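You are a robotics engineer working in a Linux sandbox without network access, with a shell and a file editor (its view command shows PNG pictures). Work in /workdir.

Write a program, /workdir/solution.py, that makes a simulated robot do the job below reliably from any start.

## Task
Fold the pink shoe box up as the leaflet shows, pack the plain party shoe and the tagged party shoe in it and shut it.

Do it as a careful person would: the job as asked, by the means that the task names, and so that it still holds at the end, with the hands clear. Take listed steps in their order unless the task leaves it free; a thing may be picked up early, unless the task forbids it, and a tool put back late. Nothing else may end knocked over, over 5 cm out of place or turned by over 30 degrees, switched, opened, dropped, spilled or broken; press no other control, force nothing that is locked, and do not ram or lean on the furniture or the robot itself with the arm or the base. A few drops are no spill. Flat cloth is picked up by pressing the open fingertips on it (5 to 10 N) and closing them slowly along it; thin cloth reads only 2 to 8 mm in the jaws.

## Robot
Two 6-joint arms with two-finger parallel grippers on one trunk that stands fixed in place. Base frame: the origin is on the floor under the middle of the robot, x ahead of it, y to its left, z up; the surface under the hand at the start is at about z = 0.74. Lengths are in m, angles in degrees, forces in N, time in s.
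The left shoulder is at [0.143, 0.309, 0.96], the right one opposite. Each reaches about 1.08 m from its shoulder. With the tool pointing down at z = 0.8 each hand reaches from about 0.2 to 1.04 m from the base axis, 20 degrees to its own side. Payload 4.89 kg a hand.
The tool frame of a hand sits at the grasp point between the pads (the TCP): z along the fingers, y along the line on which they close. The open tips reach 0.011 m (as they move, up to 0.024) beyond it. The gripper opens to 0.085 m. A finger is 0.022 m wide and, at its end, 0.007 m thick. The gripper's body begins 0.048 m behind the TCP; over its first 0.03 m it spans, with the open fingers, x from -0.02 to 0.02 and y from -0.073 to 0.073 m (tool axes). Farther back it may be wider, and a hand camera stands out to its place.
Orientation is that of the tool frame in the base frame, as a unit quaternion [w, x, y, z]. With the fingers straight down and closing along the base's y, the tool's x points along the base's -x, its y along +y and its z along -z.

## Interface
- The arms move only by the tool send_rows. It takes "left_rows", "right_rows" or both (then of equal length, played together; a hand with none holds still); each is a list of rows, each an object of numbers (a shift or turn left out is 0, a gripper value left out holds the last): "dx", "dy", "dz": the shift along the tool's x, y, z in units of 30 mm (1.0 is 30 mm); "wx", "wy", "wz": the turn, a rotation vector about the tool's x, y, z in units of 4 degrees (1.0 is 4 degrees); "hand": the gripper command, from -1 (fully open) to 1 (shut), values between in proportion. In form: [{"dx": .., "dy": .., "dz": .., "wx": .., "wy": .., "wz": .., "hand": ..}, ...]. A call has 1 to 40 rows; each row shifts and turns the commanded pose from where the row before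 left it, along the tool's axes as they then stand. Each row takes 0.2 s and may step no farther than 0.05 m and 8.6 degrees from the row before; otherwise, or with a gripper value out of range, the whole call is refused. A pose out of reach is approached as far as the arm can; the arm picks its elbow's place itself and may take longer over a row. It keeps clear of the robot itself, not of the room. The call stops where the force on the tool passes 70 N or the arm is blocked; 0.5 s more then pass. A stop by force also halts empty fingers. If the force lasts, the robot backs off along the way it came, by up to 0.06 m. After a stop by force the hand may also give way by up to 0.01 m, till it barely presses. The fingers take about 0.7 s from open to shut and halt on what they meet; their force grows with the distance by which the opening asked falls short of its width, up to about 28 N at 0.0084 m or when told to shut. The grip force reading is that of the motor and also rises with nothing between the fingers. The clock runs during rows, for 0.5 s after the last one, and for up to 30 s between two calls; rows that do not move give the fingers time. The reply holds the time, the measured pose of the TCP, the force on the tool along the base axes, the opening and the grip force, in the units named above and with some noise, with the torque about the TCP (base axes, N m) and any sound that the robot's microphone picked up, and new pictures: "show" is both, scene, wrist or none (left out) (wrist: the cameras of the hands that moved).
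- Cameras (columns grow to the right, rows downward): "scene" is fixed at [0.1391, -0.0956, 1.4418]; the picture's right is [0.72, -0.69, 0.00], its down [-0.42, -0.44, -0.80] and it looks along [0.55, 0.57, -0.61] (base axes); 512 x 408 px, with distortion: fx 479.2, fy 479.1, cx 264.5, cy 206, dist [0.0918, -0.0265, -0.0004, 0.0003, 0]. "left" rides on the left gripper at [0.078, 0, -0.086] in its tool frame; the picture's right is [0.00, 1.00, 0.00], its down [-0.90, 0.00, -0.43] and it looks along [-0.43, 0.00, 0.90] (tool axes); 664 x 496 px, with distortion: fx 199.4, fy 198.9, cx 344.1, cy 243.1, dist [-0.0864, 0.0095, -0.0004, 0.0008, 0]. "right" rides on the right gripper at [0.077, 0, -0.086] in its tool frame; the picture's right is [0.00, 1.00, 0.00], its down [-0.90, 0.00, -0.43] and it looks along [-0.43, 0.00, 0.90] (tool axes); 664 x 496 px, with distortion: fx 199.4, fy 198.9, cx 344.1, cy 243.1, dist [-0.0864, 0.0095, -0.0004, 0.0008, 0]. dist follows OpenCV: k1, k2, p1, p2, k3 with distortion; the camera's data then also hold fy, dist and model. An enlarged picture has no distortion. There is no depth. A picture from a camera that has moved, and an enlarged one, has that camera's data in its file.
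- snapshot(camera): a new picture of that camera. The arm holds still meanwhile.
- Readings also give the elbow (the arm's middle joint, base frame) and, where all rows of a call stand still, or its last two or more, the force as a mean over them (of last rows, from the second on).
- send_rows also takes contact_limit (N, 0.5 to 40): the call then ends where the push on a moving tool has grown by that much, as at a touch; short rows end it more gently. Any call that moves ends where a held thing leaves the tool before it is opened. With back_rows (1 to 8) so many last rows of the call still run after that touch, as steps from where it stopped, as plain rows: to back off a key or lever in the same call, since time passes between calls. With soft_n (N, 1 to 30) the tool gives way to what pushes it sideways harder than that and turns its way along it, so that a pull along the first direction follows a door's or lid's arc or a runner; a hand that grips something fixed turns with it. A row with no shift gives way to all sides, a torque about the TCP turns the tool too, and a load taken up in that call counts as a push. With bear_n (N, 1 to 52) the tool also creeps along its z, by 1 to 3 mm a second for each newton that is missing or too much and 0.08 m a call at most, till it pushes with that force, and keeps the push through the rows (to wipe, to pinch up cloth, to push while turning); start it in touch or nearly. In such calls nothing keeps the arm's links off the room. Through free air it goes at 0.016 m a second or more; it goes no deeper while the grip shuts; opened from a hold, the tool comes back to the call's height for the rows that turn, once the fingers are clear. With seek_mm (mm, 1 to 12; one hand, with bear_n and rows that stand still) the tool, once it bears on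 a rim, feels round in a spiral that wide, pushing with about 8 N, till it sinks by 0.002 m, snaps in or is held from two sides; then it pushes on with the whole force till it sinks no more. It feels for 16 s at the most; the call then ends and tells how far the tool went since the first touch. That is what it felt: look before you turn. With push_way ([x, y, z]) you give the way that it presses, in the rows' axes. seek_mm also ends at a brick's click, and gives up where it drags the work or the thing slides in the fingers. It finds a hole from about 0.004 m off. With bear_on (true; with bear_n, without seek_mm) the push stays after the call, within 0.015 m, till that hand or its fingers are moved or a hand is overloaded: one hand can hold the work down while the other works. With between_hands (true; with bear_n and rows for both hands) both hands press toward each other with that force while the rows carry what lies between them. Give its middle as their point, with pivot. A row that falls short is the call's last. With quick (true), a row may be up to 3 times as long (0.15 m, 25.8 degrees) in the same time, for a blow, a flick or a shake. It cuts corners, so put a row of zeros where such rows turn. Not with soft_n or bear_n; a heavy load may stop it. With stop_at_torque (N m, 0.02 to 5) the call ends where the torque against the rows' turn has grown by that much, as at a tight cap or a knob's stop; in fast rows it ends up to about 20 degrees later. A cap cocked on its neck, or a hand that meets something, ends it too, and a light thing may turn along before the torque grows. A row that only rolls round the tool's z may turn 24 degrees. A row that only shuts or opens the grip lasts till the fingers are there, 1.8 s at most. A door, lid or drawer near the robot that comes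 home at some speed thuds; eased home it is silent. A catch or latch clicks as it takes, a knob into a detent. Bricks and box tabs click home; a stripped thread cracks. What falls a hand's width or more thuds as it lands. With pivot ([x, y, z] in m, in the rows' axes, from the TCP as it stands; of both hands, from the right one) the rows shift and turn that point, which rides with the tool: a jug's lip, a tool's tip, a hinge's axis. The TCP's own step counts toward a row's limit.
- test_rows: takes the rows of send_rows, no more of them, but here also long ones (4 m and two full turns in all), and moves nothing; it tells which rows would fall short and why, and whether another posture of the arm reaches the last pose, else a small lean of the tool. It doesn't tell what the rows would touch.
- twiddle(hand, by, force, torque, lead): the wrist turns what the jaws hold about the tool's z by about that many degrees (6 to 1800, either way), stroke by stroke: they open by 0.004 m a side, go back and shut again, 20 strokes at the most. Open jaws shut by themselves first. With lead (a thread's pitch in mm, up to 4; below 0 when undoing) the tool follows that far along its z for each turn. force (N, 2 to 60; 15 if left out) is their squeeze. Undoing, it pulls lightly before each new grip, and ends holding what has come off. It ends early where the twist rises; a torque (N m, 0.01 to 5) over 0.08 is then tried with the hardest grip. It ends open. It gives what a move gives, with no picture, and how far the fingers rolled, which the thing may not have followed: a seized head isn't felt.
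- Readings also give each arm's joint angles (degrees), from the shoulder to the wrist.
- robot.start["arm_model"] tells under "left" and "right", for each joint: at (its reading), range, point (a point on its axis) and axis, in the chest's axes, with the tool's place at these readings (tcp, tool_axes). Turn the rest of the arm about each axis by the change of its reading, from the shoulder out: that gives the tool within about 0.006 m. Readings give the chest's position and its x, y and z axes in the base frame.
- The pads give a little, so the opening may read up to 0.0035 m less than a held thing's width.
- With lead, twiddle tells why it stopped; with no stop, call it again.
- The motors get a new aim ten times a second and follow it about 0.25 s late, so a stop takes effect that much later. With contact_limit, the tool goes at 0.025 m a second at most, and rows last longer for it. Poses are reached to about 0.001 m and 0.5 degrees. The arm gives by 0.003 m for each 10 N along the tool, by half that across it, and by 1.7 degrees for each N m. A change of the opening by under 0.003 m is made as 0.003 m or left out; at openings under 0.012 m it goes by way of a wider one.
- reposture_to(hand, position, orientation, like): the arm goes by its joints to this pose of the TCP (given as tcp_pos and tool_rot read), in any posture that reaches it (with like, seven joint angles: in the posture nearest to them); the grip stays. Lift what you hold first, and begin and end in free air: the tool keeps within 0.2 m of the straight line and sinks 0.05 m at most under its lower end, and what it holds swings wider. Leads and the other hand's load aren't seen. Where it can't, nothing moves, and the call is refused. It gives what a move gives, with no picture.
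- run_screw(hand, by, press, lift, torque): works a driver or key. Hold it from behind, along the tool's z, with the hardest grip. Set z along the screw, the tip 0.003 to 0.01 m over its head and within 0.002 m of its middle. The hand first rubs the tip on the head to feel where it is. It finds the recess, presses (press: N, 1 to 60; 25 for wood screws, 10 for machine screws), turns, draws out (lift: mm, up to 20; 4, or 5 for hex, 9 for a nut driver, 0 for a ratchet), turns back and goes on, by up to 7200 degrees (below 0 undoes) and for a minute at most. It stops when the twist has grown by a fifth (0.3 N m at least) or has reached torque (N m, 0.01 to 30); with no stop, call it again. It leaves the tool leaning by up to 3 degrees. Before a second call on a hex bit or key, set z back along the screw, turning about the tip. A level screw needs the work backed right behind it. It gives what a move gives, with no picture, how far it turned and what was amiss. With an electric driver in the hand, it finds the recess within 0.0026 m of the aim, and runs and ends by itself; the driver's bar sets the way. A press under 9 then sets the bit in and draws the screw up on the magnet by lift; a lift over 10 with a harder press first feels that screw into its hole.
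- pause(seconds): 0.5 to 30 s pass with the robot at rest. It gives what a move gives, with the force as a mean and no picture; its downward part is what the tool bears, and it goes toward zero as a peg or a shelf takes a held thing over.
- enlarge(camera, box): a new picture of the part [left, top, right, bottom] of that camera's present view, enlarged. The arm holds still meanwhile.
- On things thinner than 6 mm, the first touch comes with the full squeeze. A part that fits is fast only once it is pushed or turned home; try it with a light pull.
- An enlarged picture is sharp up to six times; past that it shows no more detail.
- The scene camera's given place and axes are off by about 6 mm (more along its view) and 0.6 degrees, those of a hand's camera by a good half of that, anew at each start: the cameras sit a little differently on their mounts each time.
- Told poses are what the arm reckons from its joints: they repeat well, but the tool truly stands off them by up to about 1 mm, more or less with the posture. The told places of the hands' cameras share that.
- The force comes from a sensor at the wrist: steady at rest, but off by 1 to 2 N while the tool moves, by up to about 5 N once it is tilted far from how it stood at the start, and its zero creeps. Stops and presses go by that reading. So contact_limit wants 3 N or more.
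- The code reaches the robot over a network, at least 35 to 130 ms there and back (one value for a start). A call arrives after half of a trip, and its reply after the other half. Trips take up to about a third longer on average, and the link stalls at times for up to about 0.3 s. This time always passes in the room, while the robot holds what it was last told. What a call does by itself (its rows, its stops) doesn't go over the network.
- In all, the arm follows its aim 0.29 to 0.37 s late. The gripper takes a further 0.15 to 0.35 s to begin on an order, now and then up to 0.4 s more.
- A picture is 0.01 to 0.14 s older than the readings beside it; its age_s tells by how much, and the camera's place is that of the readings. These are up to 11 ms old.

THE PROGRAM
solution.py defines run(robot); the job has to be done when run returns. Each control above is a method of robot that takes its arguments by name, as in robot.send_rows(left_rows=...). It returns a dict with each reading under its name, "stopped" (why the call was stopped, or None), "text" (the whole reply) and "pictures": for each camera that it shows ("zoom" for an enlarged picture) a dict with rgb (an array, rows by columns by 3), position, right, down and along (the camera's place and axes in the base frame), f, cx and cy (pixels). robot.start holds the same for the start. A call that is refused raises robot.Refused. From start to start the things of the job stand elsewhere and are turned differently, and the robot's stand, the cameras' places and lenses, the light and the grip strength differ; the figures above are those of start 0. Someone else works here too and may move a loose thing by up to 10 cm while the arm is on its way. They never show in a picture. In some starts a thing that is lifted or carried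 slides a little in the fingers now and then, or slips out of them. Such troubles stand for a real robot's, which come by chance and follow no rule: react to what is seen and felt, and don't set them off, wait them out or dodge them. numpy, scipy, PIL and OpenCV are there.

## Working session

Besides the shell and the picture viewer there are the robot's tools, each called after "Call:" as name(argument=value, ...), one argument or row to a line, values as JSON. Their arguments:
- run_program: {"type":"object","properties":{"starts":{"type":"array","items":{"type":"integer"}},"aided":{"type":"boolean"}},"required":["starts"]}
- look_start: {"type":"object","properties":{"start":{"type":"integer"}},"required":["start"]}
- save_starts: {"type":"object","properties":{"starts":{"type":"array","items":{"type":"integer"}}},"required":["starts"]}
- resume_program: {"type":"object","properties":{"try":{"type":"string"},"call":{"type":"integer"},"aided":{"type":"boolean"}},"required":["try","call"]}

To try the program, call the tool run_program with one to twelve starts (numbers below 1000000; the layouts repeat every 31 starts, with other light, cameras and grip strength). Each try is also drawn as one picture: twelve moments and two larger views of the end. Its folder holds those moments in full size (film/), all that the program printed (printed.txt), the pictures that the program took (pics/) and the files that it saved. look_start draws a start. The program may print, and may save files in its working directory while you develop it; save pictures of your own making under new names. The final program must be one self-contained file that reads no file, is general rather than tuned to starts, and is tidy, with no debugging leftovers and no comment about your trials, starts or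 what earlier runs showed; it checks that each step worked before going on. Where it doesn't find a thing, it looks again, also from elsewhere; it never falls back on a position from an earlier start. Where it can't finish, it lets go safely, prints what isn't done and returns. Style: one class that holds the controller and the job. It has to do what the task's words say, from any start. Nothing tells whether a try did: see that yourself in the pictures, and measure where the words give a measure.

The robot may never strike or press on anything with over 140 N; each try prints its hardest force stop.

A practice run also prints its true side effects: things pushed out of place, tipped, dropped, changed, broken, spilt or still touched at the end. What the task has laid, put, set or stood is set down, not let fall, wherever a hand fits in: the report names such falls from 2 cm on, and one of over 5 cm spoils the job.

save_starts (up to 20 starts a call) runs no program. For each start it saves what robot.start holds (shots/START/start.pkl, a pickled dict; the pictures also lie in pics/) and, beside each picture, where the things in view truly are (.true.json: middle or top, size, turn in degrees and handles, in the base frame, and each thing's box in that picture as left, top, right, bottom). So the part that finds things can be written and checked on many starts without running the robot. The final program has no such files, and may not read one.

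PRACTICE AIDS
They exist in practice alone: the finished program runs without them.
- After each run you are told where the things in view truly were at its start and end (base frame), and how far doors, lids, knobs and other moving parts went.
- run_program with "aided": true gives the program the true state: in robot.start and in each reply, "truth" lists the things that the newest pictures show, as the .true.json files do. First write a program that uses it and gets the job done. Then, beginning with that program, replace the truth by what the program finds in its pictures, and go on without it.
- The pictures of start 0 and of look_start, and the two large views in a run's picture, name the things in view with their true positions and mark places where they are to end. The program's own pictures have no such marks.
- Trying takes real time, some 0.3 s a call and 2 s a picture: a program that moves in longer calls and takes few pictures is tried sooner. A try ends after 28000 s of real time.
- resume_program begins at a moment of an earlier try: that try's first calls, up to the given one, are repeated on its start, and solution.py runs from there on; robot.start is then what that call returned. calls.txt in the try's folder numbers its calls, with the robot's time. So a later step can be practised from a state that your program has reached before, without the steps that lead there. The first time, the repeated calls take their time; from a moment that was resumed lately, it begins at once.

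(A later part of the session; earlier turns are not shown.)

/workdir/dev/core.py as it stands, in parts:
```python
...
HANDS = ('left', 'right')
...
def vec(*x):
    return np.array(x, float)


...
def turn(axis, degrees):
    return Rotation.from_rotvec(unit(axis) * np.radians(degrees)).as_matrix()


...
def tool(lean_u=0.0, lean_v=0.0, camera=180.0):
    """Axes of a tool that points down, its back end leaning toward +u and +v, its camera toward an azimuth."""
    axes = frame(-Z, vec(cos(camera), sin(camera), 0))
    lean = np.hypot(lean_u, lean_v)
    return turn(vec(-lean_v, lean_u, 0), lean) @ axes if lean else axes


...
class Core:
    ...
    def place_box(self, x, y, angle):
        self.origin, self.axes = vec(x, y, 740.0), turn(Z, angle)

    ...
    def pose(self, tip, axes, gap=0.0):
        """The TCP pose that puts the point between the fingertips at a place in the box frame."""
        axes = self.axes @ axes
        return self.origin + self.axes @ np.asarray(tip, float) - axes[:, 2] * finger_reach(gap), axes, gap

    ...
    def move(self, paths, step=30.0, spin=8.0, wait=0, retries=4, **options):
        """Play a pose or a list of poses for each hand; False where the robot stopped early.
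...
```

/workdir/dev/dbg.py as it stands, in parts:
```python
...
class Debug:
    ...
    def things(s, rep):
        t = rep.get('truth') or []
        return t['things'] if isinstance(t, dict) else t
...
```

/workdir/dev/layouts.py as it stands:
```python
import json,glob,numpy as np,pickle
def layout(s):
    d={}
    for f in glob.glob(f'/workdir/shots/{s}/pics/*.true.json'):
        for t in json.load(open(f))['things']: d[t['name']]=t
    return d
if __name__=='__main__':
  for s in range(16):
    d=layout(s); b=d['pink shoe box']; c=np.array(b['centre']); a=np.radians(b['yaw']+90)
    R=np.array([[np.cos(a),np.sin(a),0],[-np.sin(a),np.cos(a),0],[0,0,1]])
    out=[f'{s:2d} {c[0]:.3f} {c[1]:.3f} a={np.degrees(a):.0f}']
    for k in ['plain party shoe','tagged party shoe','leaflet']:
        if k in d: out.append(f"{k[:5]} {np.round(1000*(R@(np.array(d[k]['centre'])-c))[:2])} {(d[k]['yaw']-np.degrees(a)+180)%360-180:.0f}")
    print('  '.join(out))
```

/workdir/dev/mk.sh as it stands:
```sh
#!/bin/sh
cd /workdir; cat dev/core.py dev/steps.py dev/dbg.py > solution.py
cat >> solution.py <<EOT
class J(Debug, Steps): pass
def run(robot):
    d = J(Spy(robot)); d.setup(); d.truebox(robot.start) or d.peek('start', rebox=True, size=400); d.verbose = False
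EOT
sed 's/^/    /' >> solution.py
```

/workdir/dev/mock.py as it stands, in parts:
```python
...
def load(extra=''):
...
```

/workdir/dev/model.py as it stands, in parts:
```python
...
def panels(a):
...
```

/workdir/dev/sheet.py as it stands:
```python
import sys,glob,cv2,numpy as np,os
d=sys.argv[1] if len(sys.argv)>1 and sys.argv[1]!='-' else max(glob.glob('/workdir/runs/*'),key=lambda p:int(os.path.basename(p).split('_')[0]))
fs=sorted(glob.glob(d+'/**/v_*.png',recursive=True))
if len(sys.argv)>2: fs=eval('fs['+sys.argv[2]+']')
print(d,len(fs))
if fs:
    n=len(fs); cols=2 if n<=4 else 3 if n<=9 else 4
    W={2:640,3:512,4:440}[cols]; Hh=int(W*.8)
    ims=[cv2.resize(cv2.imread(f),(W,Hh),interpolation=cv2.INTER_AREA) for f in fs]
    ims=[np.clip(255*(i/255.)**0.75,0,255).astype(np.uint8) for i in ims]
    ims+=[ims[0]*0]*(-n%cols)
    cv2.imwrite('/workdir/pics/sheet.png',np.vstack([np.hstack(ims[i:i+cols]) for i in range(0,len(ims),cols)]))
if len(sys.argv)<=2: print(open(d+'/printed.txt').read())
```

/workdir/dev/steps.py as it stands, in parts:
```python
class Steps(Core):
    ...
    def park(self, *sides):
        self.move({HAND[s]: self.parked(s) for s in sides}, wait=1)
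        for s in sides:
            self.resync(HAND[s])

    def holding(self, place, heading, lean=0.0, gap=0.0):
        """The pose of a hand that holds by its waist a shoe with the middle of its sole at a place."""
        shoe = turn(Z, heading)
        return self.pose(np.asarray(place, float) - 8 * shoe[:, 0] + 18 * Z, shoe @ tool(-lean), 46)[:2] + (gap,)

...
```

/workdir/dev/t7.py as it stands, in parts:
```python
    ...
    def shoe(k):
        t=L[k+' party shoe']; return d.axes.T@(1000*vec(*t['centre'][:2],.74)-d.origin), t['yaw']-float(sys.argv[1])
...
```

Call:
resume_program(
  try="046_start10",
  call=198,
  aided=true,
)

```text
start 10: the program ran to its end; ended at 580 s after 41 calls; force stops 0; side effects: none; picture: runs/047_start10/film.png
truly, at the start (base frame, m): pink shoe box middle [0.659, -0.012, 0.741], turned -126.0 degrees; plain party shoe middle [0.974, 0.12, 0.76], turned -64.0 degrees; pink shoe box inside top [0.663, -0.014, 0.743], turned -126.0 degrees; tagged party shoe middle [0.6, -0.288, 0.76], turned -12.0 degrees; pink shoe box left front ear middle [0.657, 0.157, 0.741], turned to -0.0 degrees (shut 90.0, open 0.0); pink shoe box right back ear middle [0.661, -0.18, 0.741], turned to 0.0 degrees (shut 90.0, open 0.0); pink shoe box right lid wing middle [0.753, -0.227, 0.741], turned to 0.0 degrees (shut 90.0, open 0.0); pink shoe box left inner wall middle [0.781, 0.159, 0.741], turned to 0.0 degrees (shut 90.0, open 0.0); pink shoe box left wall top middle [0.761, 0.131, 0.741], turned to 0.0 degrees (shut 90.0, open 0.0); pink shoe box right inner wall middle [0.538, -0.182, 0.741], turned to 0.0 degrees (shut 90.0, open 0.0); pink shoe box right wall top middle [0.558, -0.154, 0.741], turned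 to 0.0 degrees (shut 90.0, open 0.0); pink shoe box left outer wall middle [0.741, 0.102, 0.741], turned to 0.0 degrees (shut 90.0, open 0.0); pink shoe box right outer wall middle [0.578, -0.126, 0.741], turned to 0.0 degrees (shut 90.0, open 0.0); pink shoe box front wall middle [0.578, 0.047, 0.741], turned to 0.0 degrees (shut 90.0, open 0.0); pink shoe box back wall middle [0.741, -0.07, 0.741], turned to -0.0 degrees (shut 90.0, open 0.0); pink shoe box lid middle [0.822, -0.128, 0.741], turned to -0.0 degrees (shut 90.0, open 0.0)
truly, at the end (base frame, m): pink shoe box middle [0.62, -0.009, 0.741], turned -112.0 degrees; plain party shoe middle [0.586, 0.003, 0.763], turned -111.0 degrees; pink shoe box inside top [0.624, -0.01, 0.743], turned -112.0 degrees; tagged party shoe middle [0.649, -0.019, 0.763], turned 60.0 degrees; pink shoe box right wall top middle [0.58, -0.106, 0.805], turned to 84.6 degrees (shut 90.0, open 0.0); pink shoe box left wall top middle [0.66, 0.089, 0.804], turned to 91.8 degrees (shut 90.0, open 0.0); pink shoe box right front ear middle [0.545, -0.091, 0.772], turned to 89.6 degrees (shut 90.0, open 0.0); pink shoe box right outer wall middle [0.579, -0.109, 0.773], turned to 89.6 degrees (shut 90.0, open 0.0); pink shoe box left outer wall middle [0.662, 0.092, 0.773], turned to 89.6 degrees (shut 90.0, open 0.0); pink shoe box left lid wing middle [0.656, 0.082, 0.78], turned to 87.9 degrees (shut 90.0, open 0.0); pink shoe box right lid wing middle [0.582, -0.098, 0.78], turned to 88.6 degrees (shut 90.0, open 0.0); pink shoe box right inner wall middle [0.581, -0.103, 0.774], turned to 95.1 degrees (shut 90.0, open 0.0); pink shoe box left inner wall middle [0.659, 0.086, 0.773], turned to 88.6 degrees (shut 90.0, open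 0.0); pink shoe box lid middle [0.62, -0.009, 0.804], turned to 89.6 degrees (shut 90.0, open 0.0); pink shoe box tuck flap middle [0.559, 0.017, 0.774], turned to 90.1 degrees (shut 90.0, open 0.0); pink shoe box front wall middle [0.556, 0.018, 0.773], turned to 89.1 degrees (shut 90.0, open 0.0)
truly, parts that move: pink shoe box left front ear turns from 90 (shut) to 0 (open) degrees: -0 at the start, -0 to -0 on the way, -0 at the end; pink shoe box right back ear turns from 90 (shut) to 0 (open) degrees: 0 at the start, 0 to 0 on the way, 0 at the end; pink shoe box right lid wing turns from 90 (shut) to 0 (open) degrees: 0 at the start, -0.4 to 94.6 on the way, 88.6 at the end; pink shoe box left inner wall turns from 90 (shut) to 0 (open) degrees: 0 at the start, 0 to 88.6 on the way, 88.6 at the end; pink shoe box left wall top turns from 90 (shut) to 0 (open) degrees: 0 at the start, 0 to 93.6 on the way, 91.8 at the end; pink shoe box right inner wall turns from 90 (shut) to 0 (open) degrees: 0 at the start, 0 to 95.1 on the way, 95.1 at the end; pink shoe box right wall top turns from 90 (shut) to 0 (open) degrees: 0 at the start, 0 to 85.8 on the way, 84.6 at the end; pink shoe box left outer wall turns from 90 (shut) to 0 (open) degrees: 0 at the start, 0 to 89.6 on the way, 89.6 at the end
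   T start  box [0. 0. 1.] a0.0 t0 FW=90 L=1 LLW=0 RLW=-0 TF=47
[7] wings |l [ 32.3 93.9 136.6] F[-0.9 3.4 2.7] w2.8 |r [ 31.6 -93.1 136.4] F[-0.1 -3.3 0.7] w2.8
   T   box [0.9 0.4 2. ] a0.0 t0 FW=90 L=-0 LLW=95 RLW=95 TF=47
[9] lid |l [-7.7 96.8 87.7] F[-0.4 1.1 5. ] w2.8 |r [ -8.1 -96.9 87.5] F[ 4.5 -1.5 5.4] w2.8
   T   box [3.2 0.2 1. ] a0.0 t0 FW=90 L=44 LLW=90 RLW=90 TF=47
   T left free  box [ 2.2 -0.2  1. ] a0.0 t0 FW=90 L=44 LLW=88 RLW=90 TF=47
[15] touch |l [-58.3 19. 163.8] F[-0.2 1.4 1.3] w0.0 |r [ -8.5 -97. 87.6] F[ 1.7 -1.2 6.3] w2.8 err[-1.4 -0. 1.2]
   T touch  box [ 2.2 -0.2  1. ] a0.0 t0 FW=90 L=44 LLW=88 RLW=90 TF=47
   T right free  box [ 2.2 -0.2  1. ] a0.0 t0 FW=90 L=43 LLW=87 RLW=88 TF=48
[21] stop |l [-58.4 19.5 164.5] F[-0.2 1.6 1.5] w0.0 |r [81.6 -8.9 37.7] F[ 1.4 -0.4 0.9] w0.0 err[-1.3 1. -0.3]
   T   box [0. 0. 1.] a0.0 t0 FW=90 L=42 LLW=87 RLW=87 TF=53
[23] tuck |l [-64.5 19.5 122.6] F[-3. 1.8 4.1] w0.0 err[-1.2 -0.4 1.4] |r [81.6 -8.9 37.8] F[ 0.7 -0.1 0.8] w0.0 err[-1.3 1. -0.2]
   T   box [0. 0. 1.] a0.0 t0 FW=90 L=52 LLW=88 RLW=88 TF=84
[25] tuck |l [-59.8 19.6 103. ] F[-4.7 2.4 4.2] w0.0 err[-1.6 -0.5 0.8] |r [81.9 -9. 38. ] F[ 2.6 -0.9 1.1] w0.0
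   T   box [ 1.3 -0.6  1. ] a0.0 t0 FW=90 L=58 LLW=88 RLW=88 TF=103
[27] tuck |l [-67.1 19.2 76.3] F[-1.7 1.3 1.9] w0.0 |r [82. -9. 38.] F[ 2.2 -0.7 1.2] w0.0
   T   box [ 1.3 -0.6  1. ] a0.0 t0 FW=90 L=66 LLW=88 RLW=88 TF=103
   T in  box [ 1.3 -0.6  1. ] a0.0 t0 FW=90 L=66 LLW=88 RLW=88 TF=103
   T free  box [0. 0. 1.] a-1.0 t0 FW=89 L=66 LLW=88 RLW=88 TF=102
   T entered  box [0. 0. 1.] a-1.0 t0 FW=89 L=66 LLW=88 RLW=88 TF=102
[34] shut |l [-42.1 -1.8 67. ] F[-0.1 1. 4. ] w0.0 err[-0.6 -1.7 0.8] |r [81.6 -8.9 37.7] F[-0.1 0.2 -0.5] w0.0 err[-1.3 1. -0.3]
   T   box [-0.9 -0.4  1. ] a0.0 t0 FW=89 L=89 LLW=88 RLW=89 TF=90
   T end  box [-0.9 -0.4  1. ] a0.0 t0 FW=89 L=90 LLW=88 RLW=89 TF=90
```

```bash
cd /workdir; python3 dev/sheet.py - : ; cp dev/steps.py dev/steps_v6.py
```

```text
/workdir/runs/047_start10 5
```

View /workdir/pics/sheet.png

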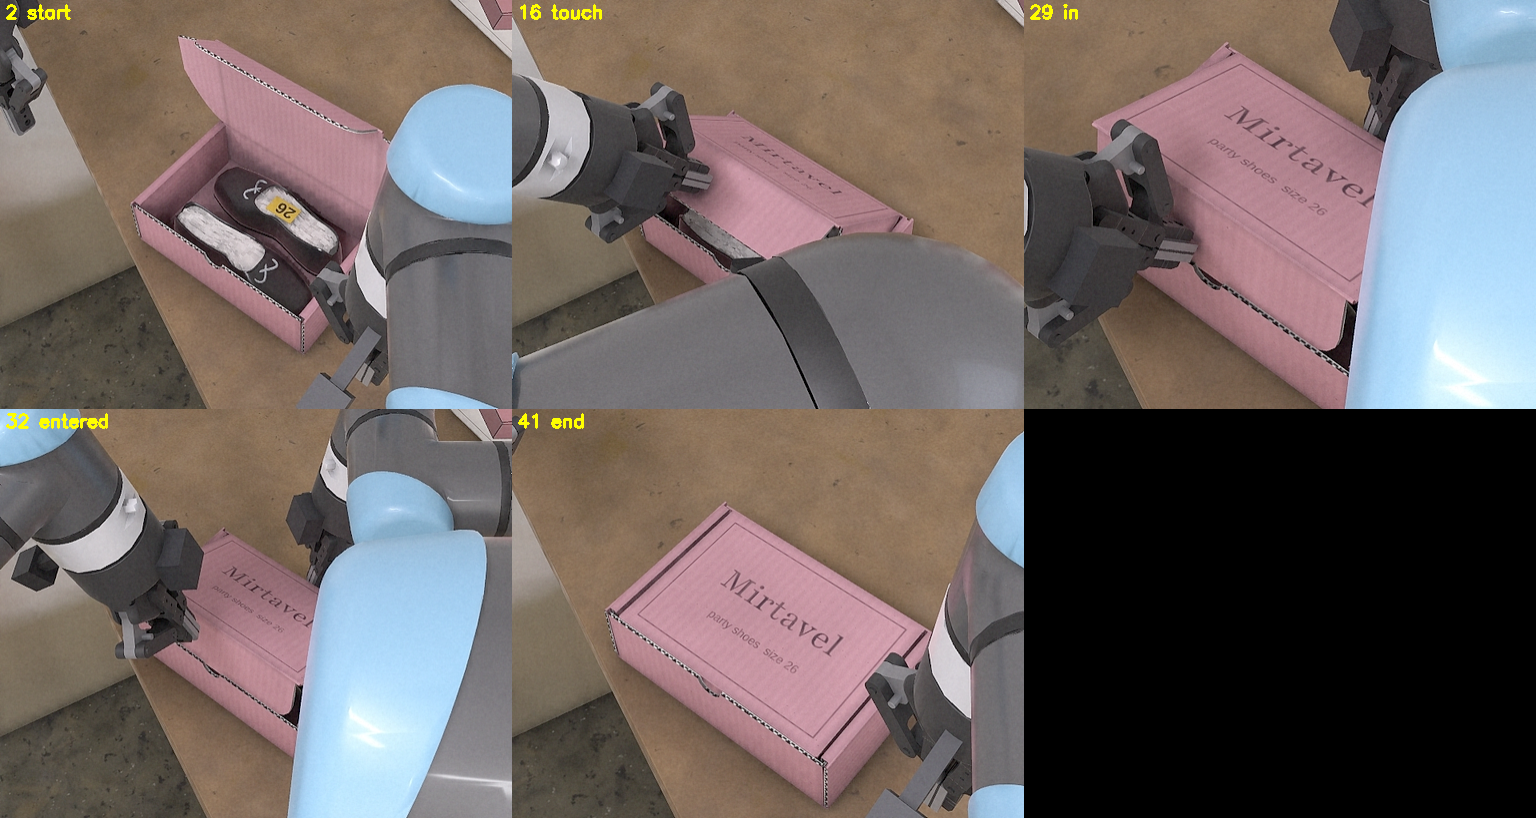

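View /workdir/pics/tops.png

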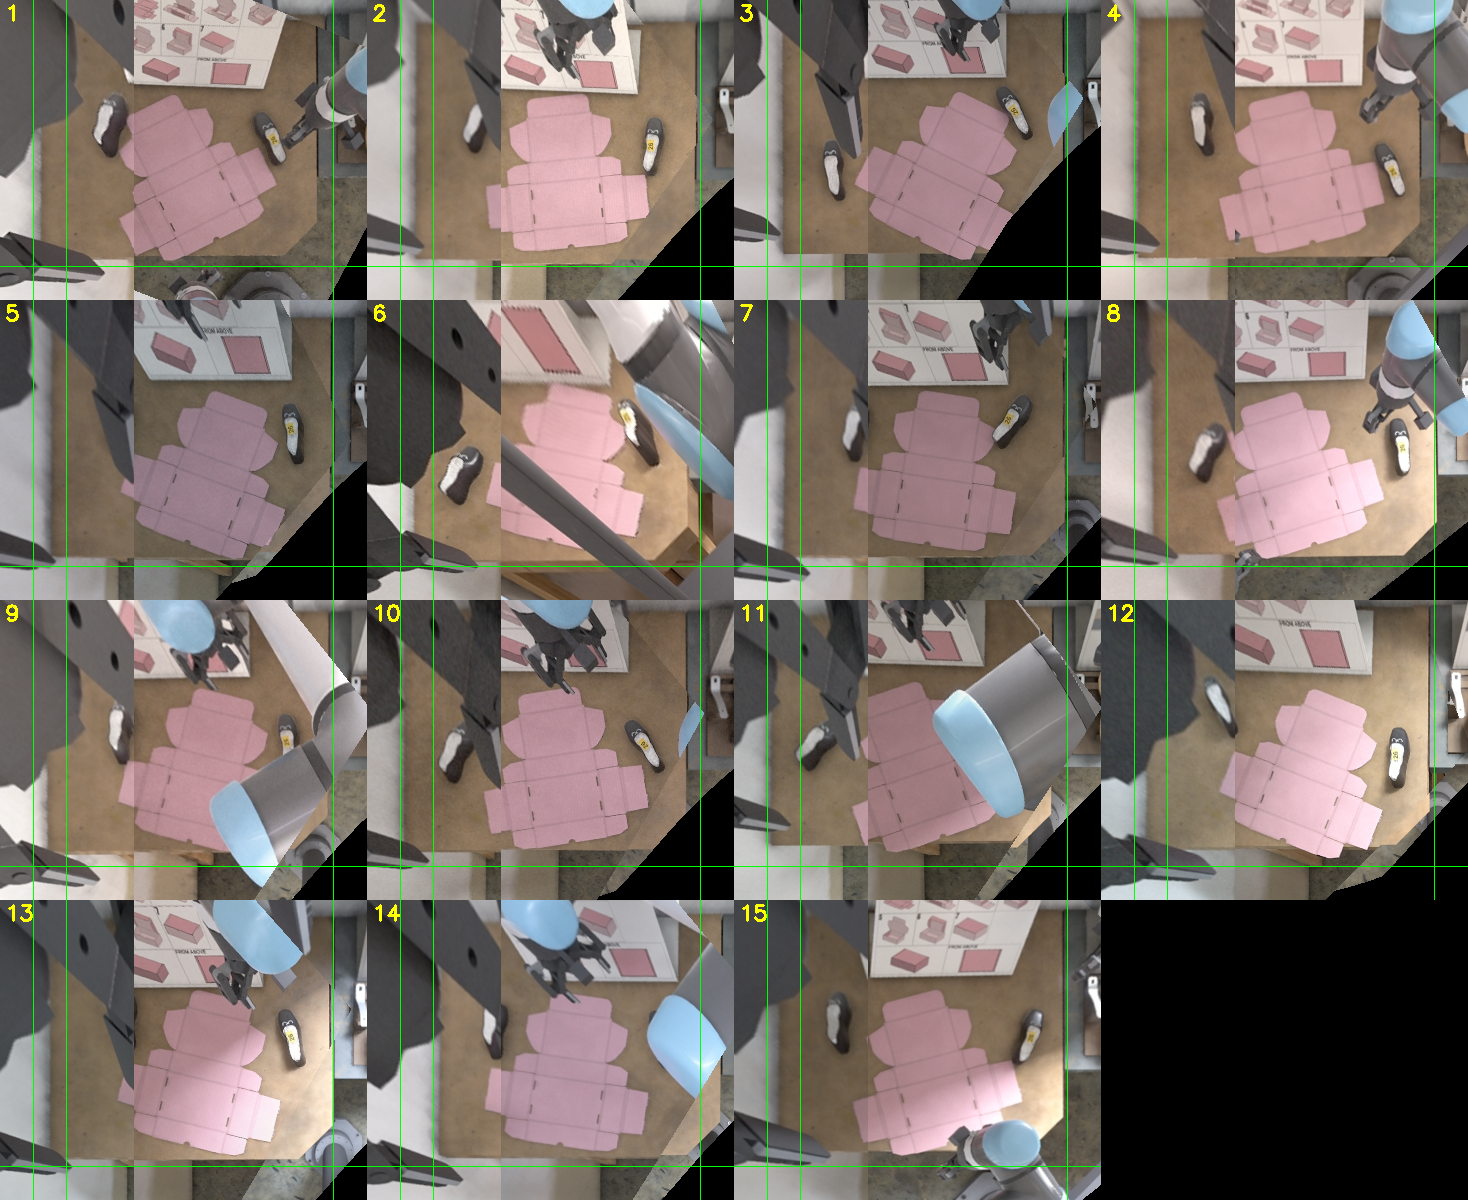

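```bash
cd /workdir; python3 dev/layouts.py; python3 - <<'EOF'
import sys; sys.path.insert(0,'dev')
from layouts import *
import cv2
ims=[]
for s in range(16):
    d=layout(s); st=pickle.load(open(f'shots/{s}/start.pkl','rb')); c=st['pictures']['scene']
    print(s,d['pink shoe box']['centre'][2],d['pink shoe box'].get('size'),d['plain party shoe'].get('size') if 'plain party shoe' in d else None,np.round(c['position'],2),round(c['f']),np.round(st['left_tcp_pos'],2),np.round(st['right_tcp_pos'],2), [k for k in d if 'pink' not in k])
    ims.append(cv2.resize(c['rgb'][:,:,::-1],(400,319)))
cv2.imwrite('pics/scenes.png',np.vstack([np.hstack(ims[i:i+4]) for i in range(0,16,4)]))
EOF
```

```text
 0 0.549 0.478 a=2  plain [202. 245.] 23  tagge [  88. -297.] 15
 1 0.676 -0.088 a=-18  plain [309. 130.] -39  tagge [  68. -281.] -6
 2 0.627 -0.085 a=-39  plain [248. 233.] -26  tagge [ 139. -272.] -14  leafl [431. -50.] -98
 3 0.614 0.001 a=-71  plain [-55. 305.] 35  tagge [ 336. -101.] 55  leafl [417. 203.] -64
 4 0.564 -0.064 a=-32  plain [277. 234.] -6  tagge [  27. -278.] 8
 5 0.692 0.069 a=-65  plain [120. 306.] 15  tagge [ 279. -190.] 27  leafl [450. 106.] -70
 6 0.691 0.047 a=-58  plain [ -2. 315.] -9  tagge [ 226. -207.] 32
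 7 0.690 -0.004 a=-54  plain [161. 261.] -1  tagge [ 267. -199.] -24
 8 0.699 -0.057 a=-28  plain [198. 215.] -37  tagge [  67. -330.] -11
 9 0.675 -0.140 a=-59  plain [133. 269.] 11  tagge [ 225. -223.] 21
10 0.659 -0.012 a=-36  plain [177. 292.] -28  tagge [ 114. -258.] 24
11 0.534 -0.047 a=-26  plain [269. 268.] -55  tagge [  20. -284.] -20
12 0.664 0.011 a=-66  plain [166. 313.] 48  tagge [ 220. -231.] 18
13 0.664 -0.038 a=-59  plain [180. 257.] 17  tagge [ 248. -233.] 29
14 0.704 0.084 a=-53  plain [178. 238.] 5  tagge [ 221. -260.] 18
15 0.630 0.035 a=-30  plain [296. 210.] -13  tagge [ 113. -302.] -38
0 0.741 [0.216, 0.138, 0.003] [0.167, 0.06, 0.04] [ 0.14 -0.1   1.44] 479 [0.5  0.58 1.08] [0.56 0.02 1.06] ['plain party shoe', 'tagged party shoe', 'leather sole', 'unsoled court shoe', 'sole rest', 'steel shank']
1 0.741 [0.216, 0.138, 0.003] [0.167, 0.06, 0.04] [0.69 0.02 1.74] 447 [0.55 0.09 1.02] [ 0.63 -0.34  1.02] ['plain party shoe', 'tagged party shoe', 'steel shank']
2 0.741 [0.216, 0.138, 0.003] [0.167, 0.06, 0.04] [ 0.18 -0.2   1.59] 475 [0.61 0.14 1.07] [ 0.63 -0.36  1.06] ['plain party shoe', 'tagged party shoe', 'leaflet']
3 0.741 [0.216, 0.138, 0.003] [0.167, 0.06, 0.04] [ 0.15 -0.18  1.64] 487 [0.71 0.24 1.01] [ 0.68 -0.36  0.97] ['plain party shoe', 'tagged party shoe', 'leaflet', 'steel shank']
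4 0.741 [0.216, 0.138, 0.003] [0.167, 0.06, 0.04] [ 0.38 -0.09  1.71] 338 [0.55 0.12 1.08] [ 0.52 -0.34  1.08] ['plain party shoe', 'tagged party shoe', 'steel shank']
5 0.741 [0.216, 0.138, 0.003] [0.167, 0.06, 0.04] [ 0.05 -0.03  1.43] 475 [0.7  0.35 1.01] [ 0.69 -0.24  0.99] ['plain party shoe', 'tagged party shoe', 'leaflet', 'steel shank']
6 0.741 [0.216, 0.138, 0.003] [0.167, 0.06, 0.04] [-0.81 -0.07  1.34] 553 [0.59 0.24 0.98] [ 0.63 -0.19  1.  ] ['plain party shoe', 'tagged party shoe']
7 0.741 [0.216, 0.138, 0.003] [0.167, 0.06, 0.04] [ 0.19 -0.17  1.6 ] 440 [0.59 0.24 1.06] [ 0.6  -0.39  1.06] ['plain party shoe', 'tagged party shoe', 'steel shank', 'leather sole', 'sole rest', 'unsoled court shoe']
8 0.741 [0.216, 0.138, 0.003] [0.167, 0.06, 0.04] [ 0.51 -0.03  1.73] 410 [0.63 0.15 1.05] [ 0.66 -0.33  0.98] ['plain party shoe', 'tagged party shoe', 'steel shank']
9 0.742 [0.216, 0.138, 0.003] [0.167, 0.06, 0.04] [-0.09 -0.31  1.81] 553 [0.55 0.1  1.  ] [ 0.6  -0.43  1.07] ['plain party shoe', 'tagged party shoe', 'steel shank']
10 0.741 [0.216, 0.138, 0.003] [0.167, 0.06, 0.04] [ 0.15 -0.18  1.53] 474 [0.66 0.25 0.99] [ 0.65 -0.27  1.  ] ['plain party shoe', 'tagged party shoe']
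11 0.741 [0.216, 0.138, 0.003] [0.167, 0.06, 0.04] [-0.2  -0.24  1.76] 553 [0.64 0.17 0.98] [ 0.52 -0.37  1.06] ['plain party shoe', 'tagged party shoe', 'steel shank']
12 0.741 [0.216, 0.138, 0.003] [0.167, 0.06, 0.04] [ 0.06 -0.08  1.43] 439 [0.53 0.18 1.01] [ 0.64 -0.39  1.04] ['plain party shoe', 'tagged party shoe', 'steel shank', 'leather sole', 'sole rest']
13 0.741 [0.216, 0.138, 0.003] [0.167, 0.06, 0.04] [ 0.17 -0.23  1.59] 482 [0.64 0.23 0.99] [ 0.53 -0.35  1.07] ['plain party shoe', 'tagged party shoe', 'steel shank', 'leather sole', 'sole rest']
14 0.741 [0.216, 0.138, 0.003] [0.167, 0.06, 0.04] [-0.11 -0.2   1.76] 553 [0.59 0.32 0.99] [ 0.61 -0.21  1.05] ['plain party shoe', 'tagged party shoe', 'steel shank']
15 0.741 [0.216, 0.138, 0.003] [0.167, 0.06, 0.04] [0.69 0.43 2.04] 553 [0.53 0.18 1.07] [ 0.62 -0.34  1.05] ['plain party shoe', 'tagged party shoe', 'steel shank', 'leather sole', 'sole rest']
```

View /workdir/pics/scenes.png

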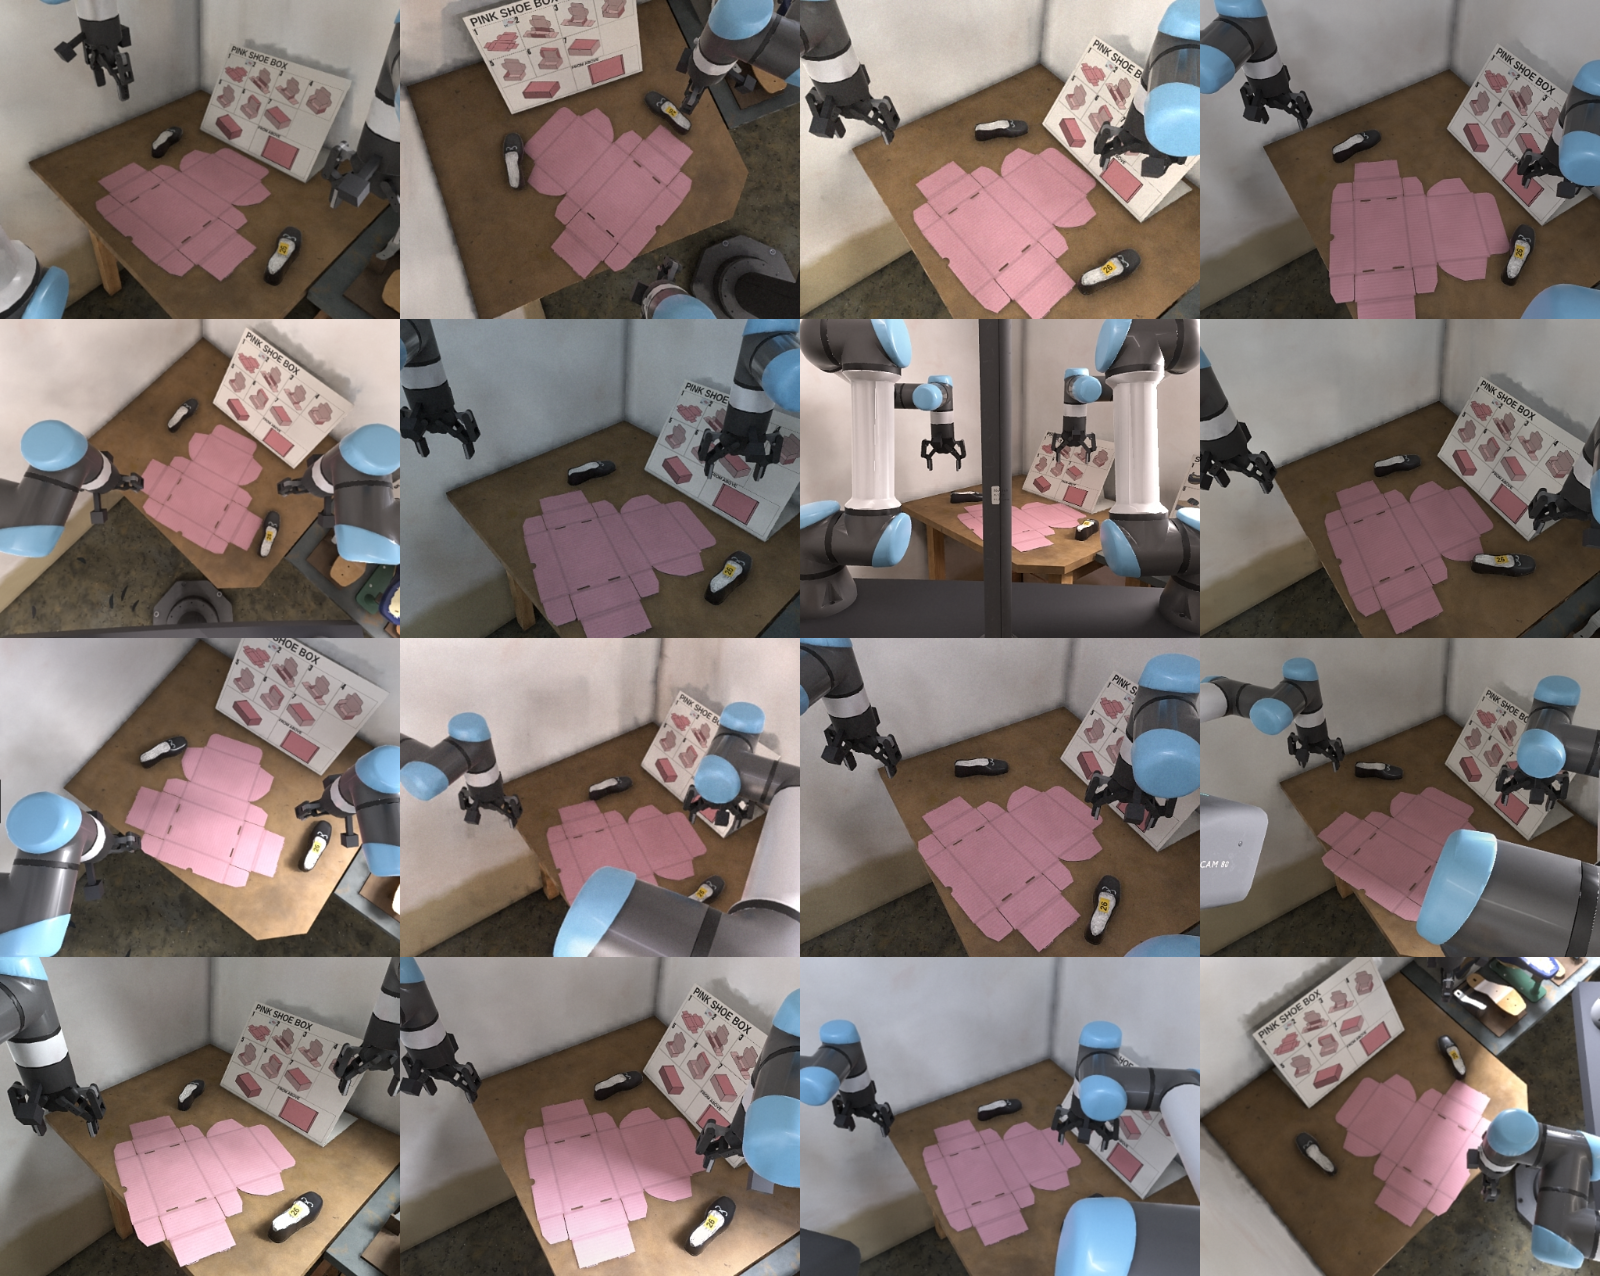

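```bash
cd /workdir; python3 - <<'EOF'
import sys; sys.path.insert(0,'dev')
from layouts import *
from model import *
im=np.full((1200,1600,3),255,np.uint8)
for s in range(16):
    d=layout(s); b=d['pink shoe box']; c=1000*np.array(b['centre']); T=turn(Z,-45 if s else 0)
    out=f"{s:2d} c {(T.T@c)[:2].round()} a={b['yaw']+90+(45 if s else 0):.0f}"
    o=np.array([200+400*(s%4),210+300*(s//4)])
    px=lambda P:(o+0.42*np.stack([-P[:,1],-P[:,0]],1)).astype(np.int32)
    R=turn(Z,b['yaw']+90+(45 if s else 0))
    for RR,col in((R,(200,150,255)),(np.eye(3),(0,0,255))):
        for n,(p,dd,cc,poly) in panels({}).items():
            cv2.polylines(im,[px(np.array([p+a*dd+e*cc for a,e in poly])@RR.T)],True,col,1)
    for k in ('plain','tagged'):
        t=d[k+' party shoe']; p=T.T@(1000*np.array(t['centre'])-c); a=t['yaw']+(45 if s else 0)
        out+=f"  {k} {p[:2].round()} {a:.0f} base {np.round(t['centre'][:2],2)}"
        cv2.fillPoly(im,[px(p+np.array([[-84,-22,0],[-84,22,0],[50,30,0],[84,0,0],[50,-30,0]])@turn(Z,a).T)],(0,0,0))
    if 'leaflet' in d: out+=f" leaf {(T.T@(1000*np.array(d['leaflet']['centre'])-c))[:2].round()}"
    print(out); cv2.putText(im,str(s),tuple(o-(190,180)),0,.8,(255,0,0),2)
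cv2.imwrite('pics/norm.png',im)
EOF
```

```text
 0 c [549. 478.] a=2  plain [193. 252.] 25 base [0.7 0.7]  tagged [  98. -294.] 17 base [0.7 0.2]
 1 c [540. 416.] a=27  plain [216. 256.] -12 base [ 1.  -0.1]  tagged [ 188. -219.] 21 base [ 0.7 -0.4]
 2 c [503. 383.] a=6  plain [222. 257.] -20 base [ 1.  -0.1]  tagged [ 167. -256.] -8 base [ 0.6 -0.4] leaf [433.  -5.]
 3 c [433. 435.] a=-26  plain [ 85. 298.] 9 base [0.9 0.1]  tagged [ 258. -238.] 29 base [ 0.6 -0.3] leaf [464.   0.]
 4 c [444. 354.] a=13  plain [217. 291.] 7 base [ 0.9 -0. ]  tagged [  89. -264.] 21 base [ 0.4 -0.3]
 5 c [441. 538.] a=-20  plain [217. 247.] -5 base [1.  0.1]  tagged [ 197. -274.] 7 base [ 0.6 -0.3] leaf [459. -54.]
 6 c [455. 522.] a=-13  plain [ 69. 307.] -22 base [1.  0.2]  tagged [ 173. -252.] 19 base [ 0.6 -0.2]
 7 c [491. 485.] a=-9  plain [200. 233.] -10 base [1. 0.]  tagged [ 233. -238.] -33 base [ 0.7 -0.3]
 8 c [535. 454.] a=17  plain [127. 264.] -20 base [1. 0.]  tagged [ 161. -296.] 6 base [ 0.6 -0.4]
 9 c [576. 378.] a=-14  plain [194. 229.] -3 base [ 1.  -0.1]  tagged [ 165. -271.] 7 base [ 0.6 -0.5]
10 c [474. 457.] a=9  plain [129. 316.] -19 base [1.  0.1]  tagged [ 153. -237.] 33 base [ 0.6 -0.3]
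11 c [411. 344.] a=19  plain [167. 341.] -36 base [0.9 0.1]  tagged [ 112. -262.] -1 base [ 0.4 -0.3]
12 c [462. 477.] a=-21  plain [267. 233.] 27 base [ 1. -0.]  tagged [ 123. -294.] -3 base [ 0.5 -0.3]
13 c [496. 443.] a=-14  plain [237. 206.] 3 base [ 1.  -0.1]  tagged [ 185. -286.] 15 base [ 0.6 -0.4]
14 c [438. 557.] a=-8  plain [209. 211.] -3 base [1.  0.1]  tagged [ 183. -288.] 10 base [ 0.6 -0.2]
15 c [421. 470.] a=15  plain [231. 279.] 2 base [1.  0.1]  tagged [ 187. -262.] -23 base [ 0.6 -0.3]
```

View /workdir/pics/norm.png

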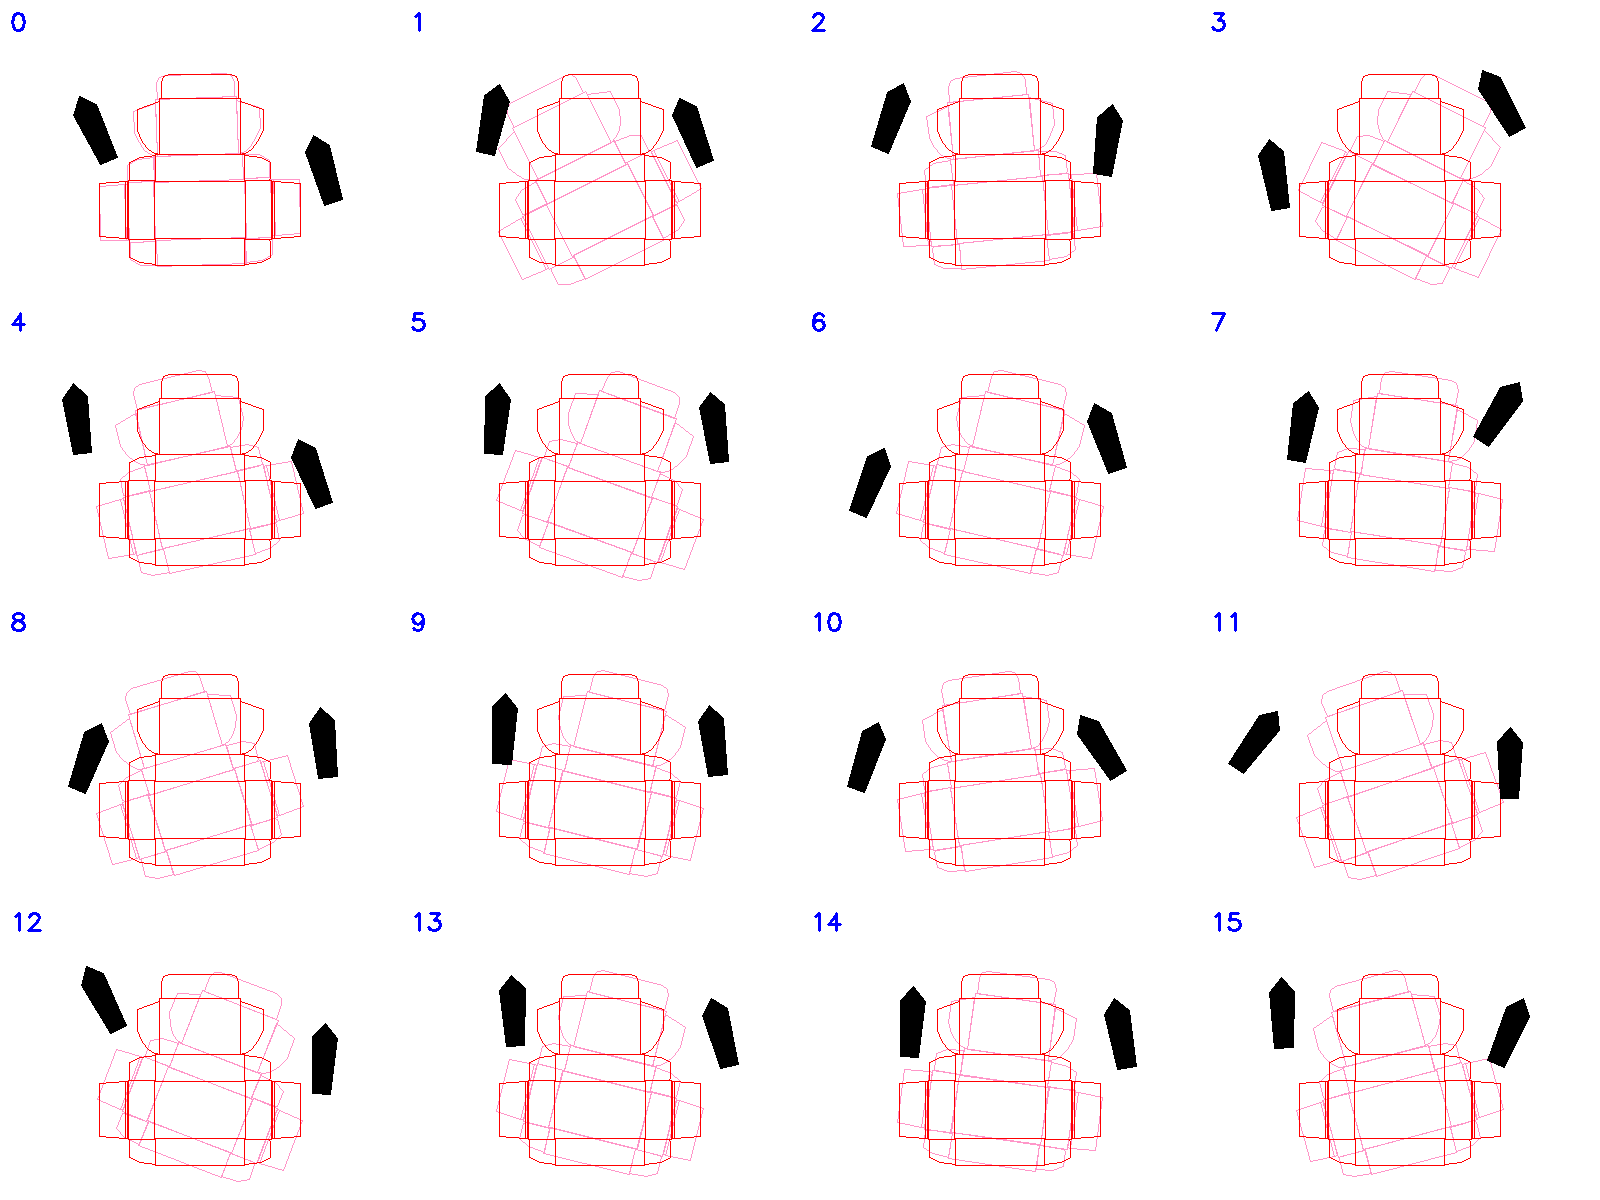

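```bash
cd /workdir; dev/mk.sh <<'EOF'
import pickle
out=[]
def snap(tag):
    for h in HANDS:
        rep=d.robot.snapshot(camera=h); out.append(dict(tag=tag,h=h,pic=rep['pictures'][h],truth=d.things(rep)))
o,a=d.origin.copy(),d.axes.copy()
d.place_box(*o[:2],0)
for az in (115,245):
    d.move({'left':d.pose((70,100,190),tool(0,0,az)),'right':d.pose((0,-190,190),tool(0,0,az))},wait=2); snap(f'cal{az}')
d.place_box(*o[:2],-45); d.park(1,-1); snap('park')
t={k:d.shoe(k) for k in ('plain','tagged')}
d.move({'left':d.holding(t['plain'][0]+80*turn(Z,t['plain'][1])@vec(-.5,0,1.3),t['plain'][1],30,80),'right':d.holding(t['tagged'][0]+110*Z,t['tagged'][1],0,80)},wait=2); snap('shoe')
for h in HANDS:
    rep=d.robot.enlarge(camera=h,box=[232,120,456,330]); out.append(dict(tag='zoom',h=h,pic=rep['pictures']['zoom'],truth=d.things(rep)))
pickle.dump(out,open('views.pkl','wb'))
EOF
```

```text
(no output)
```

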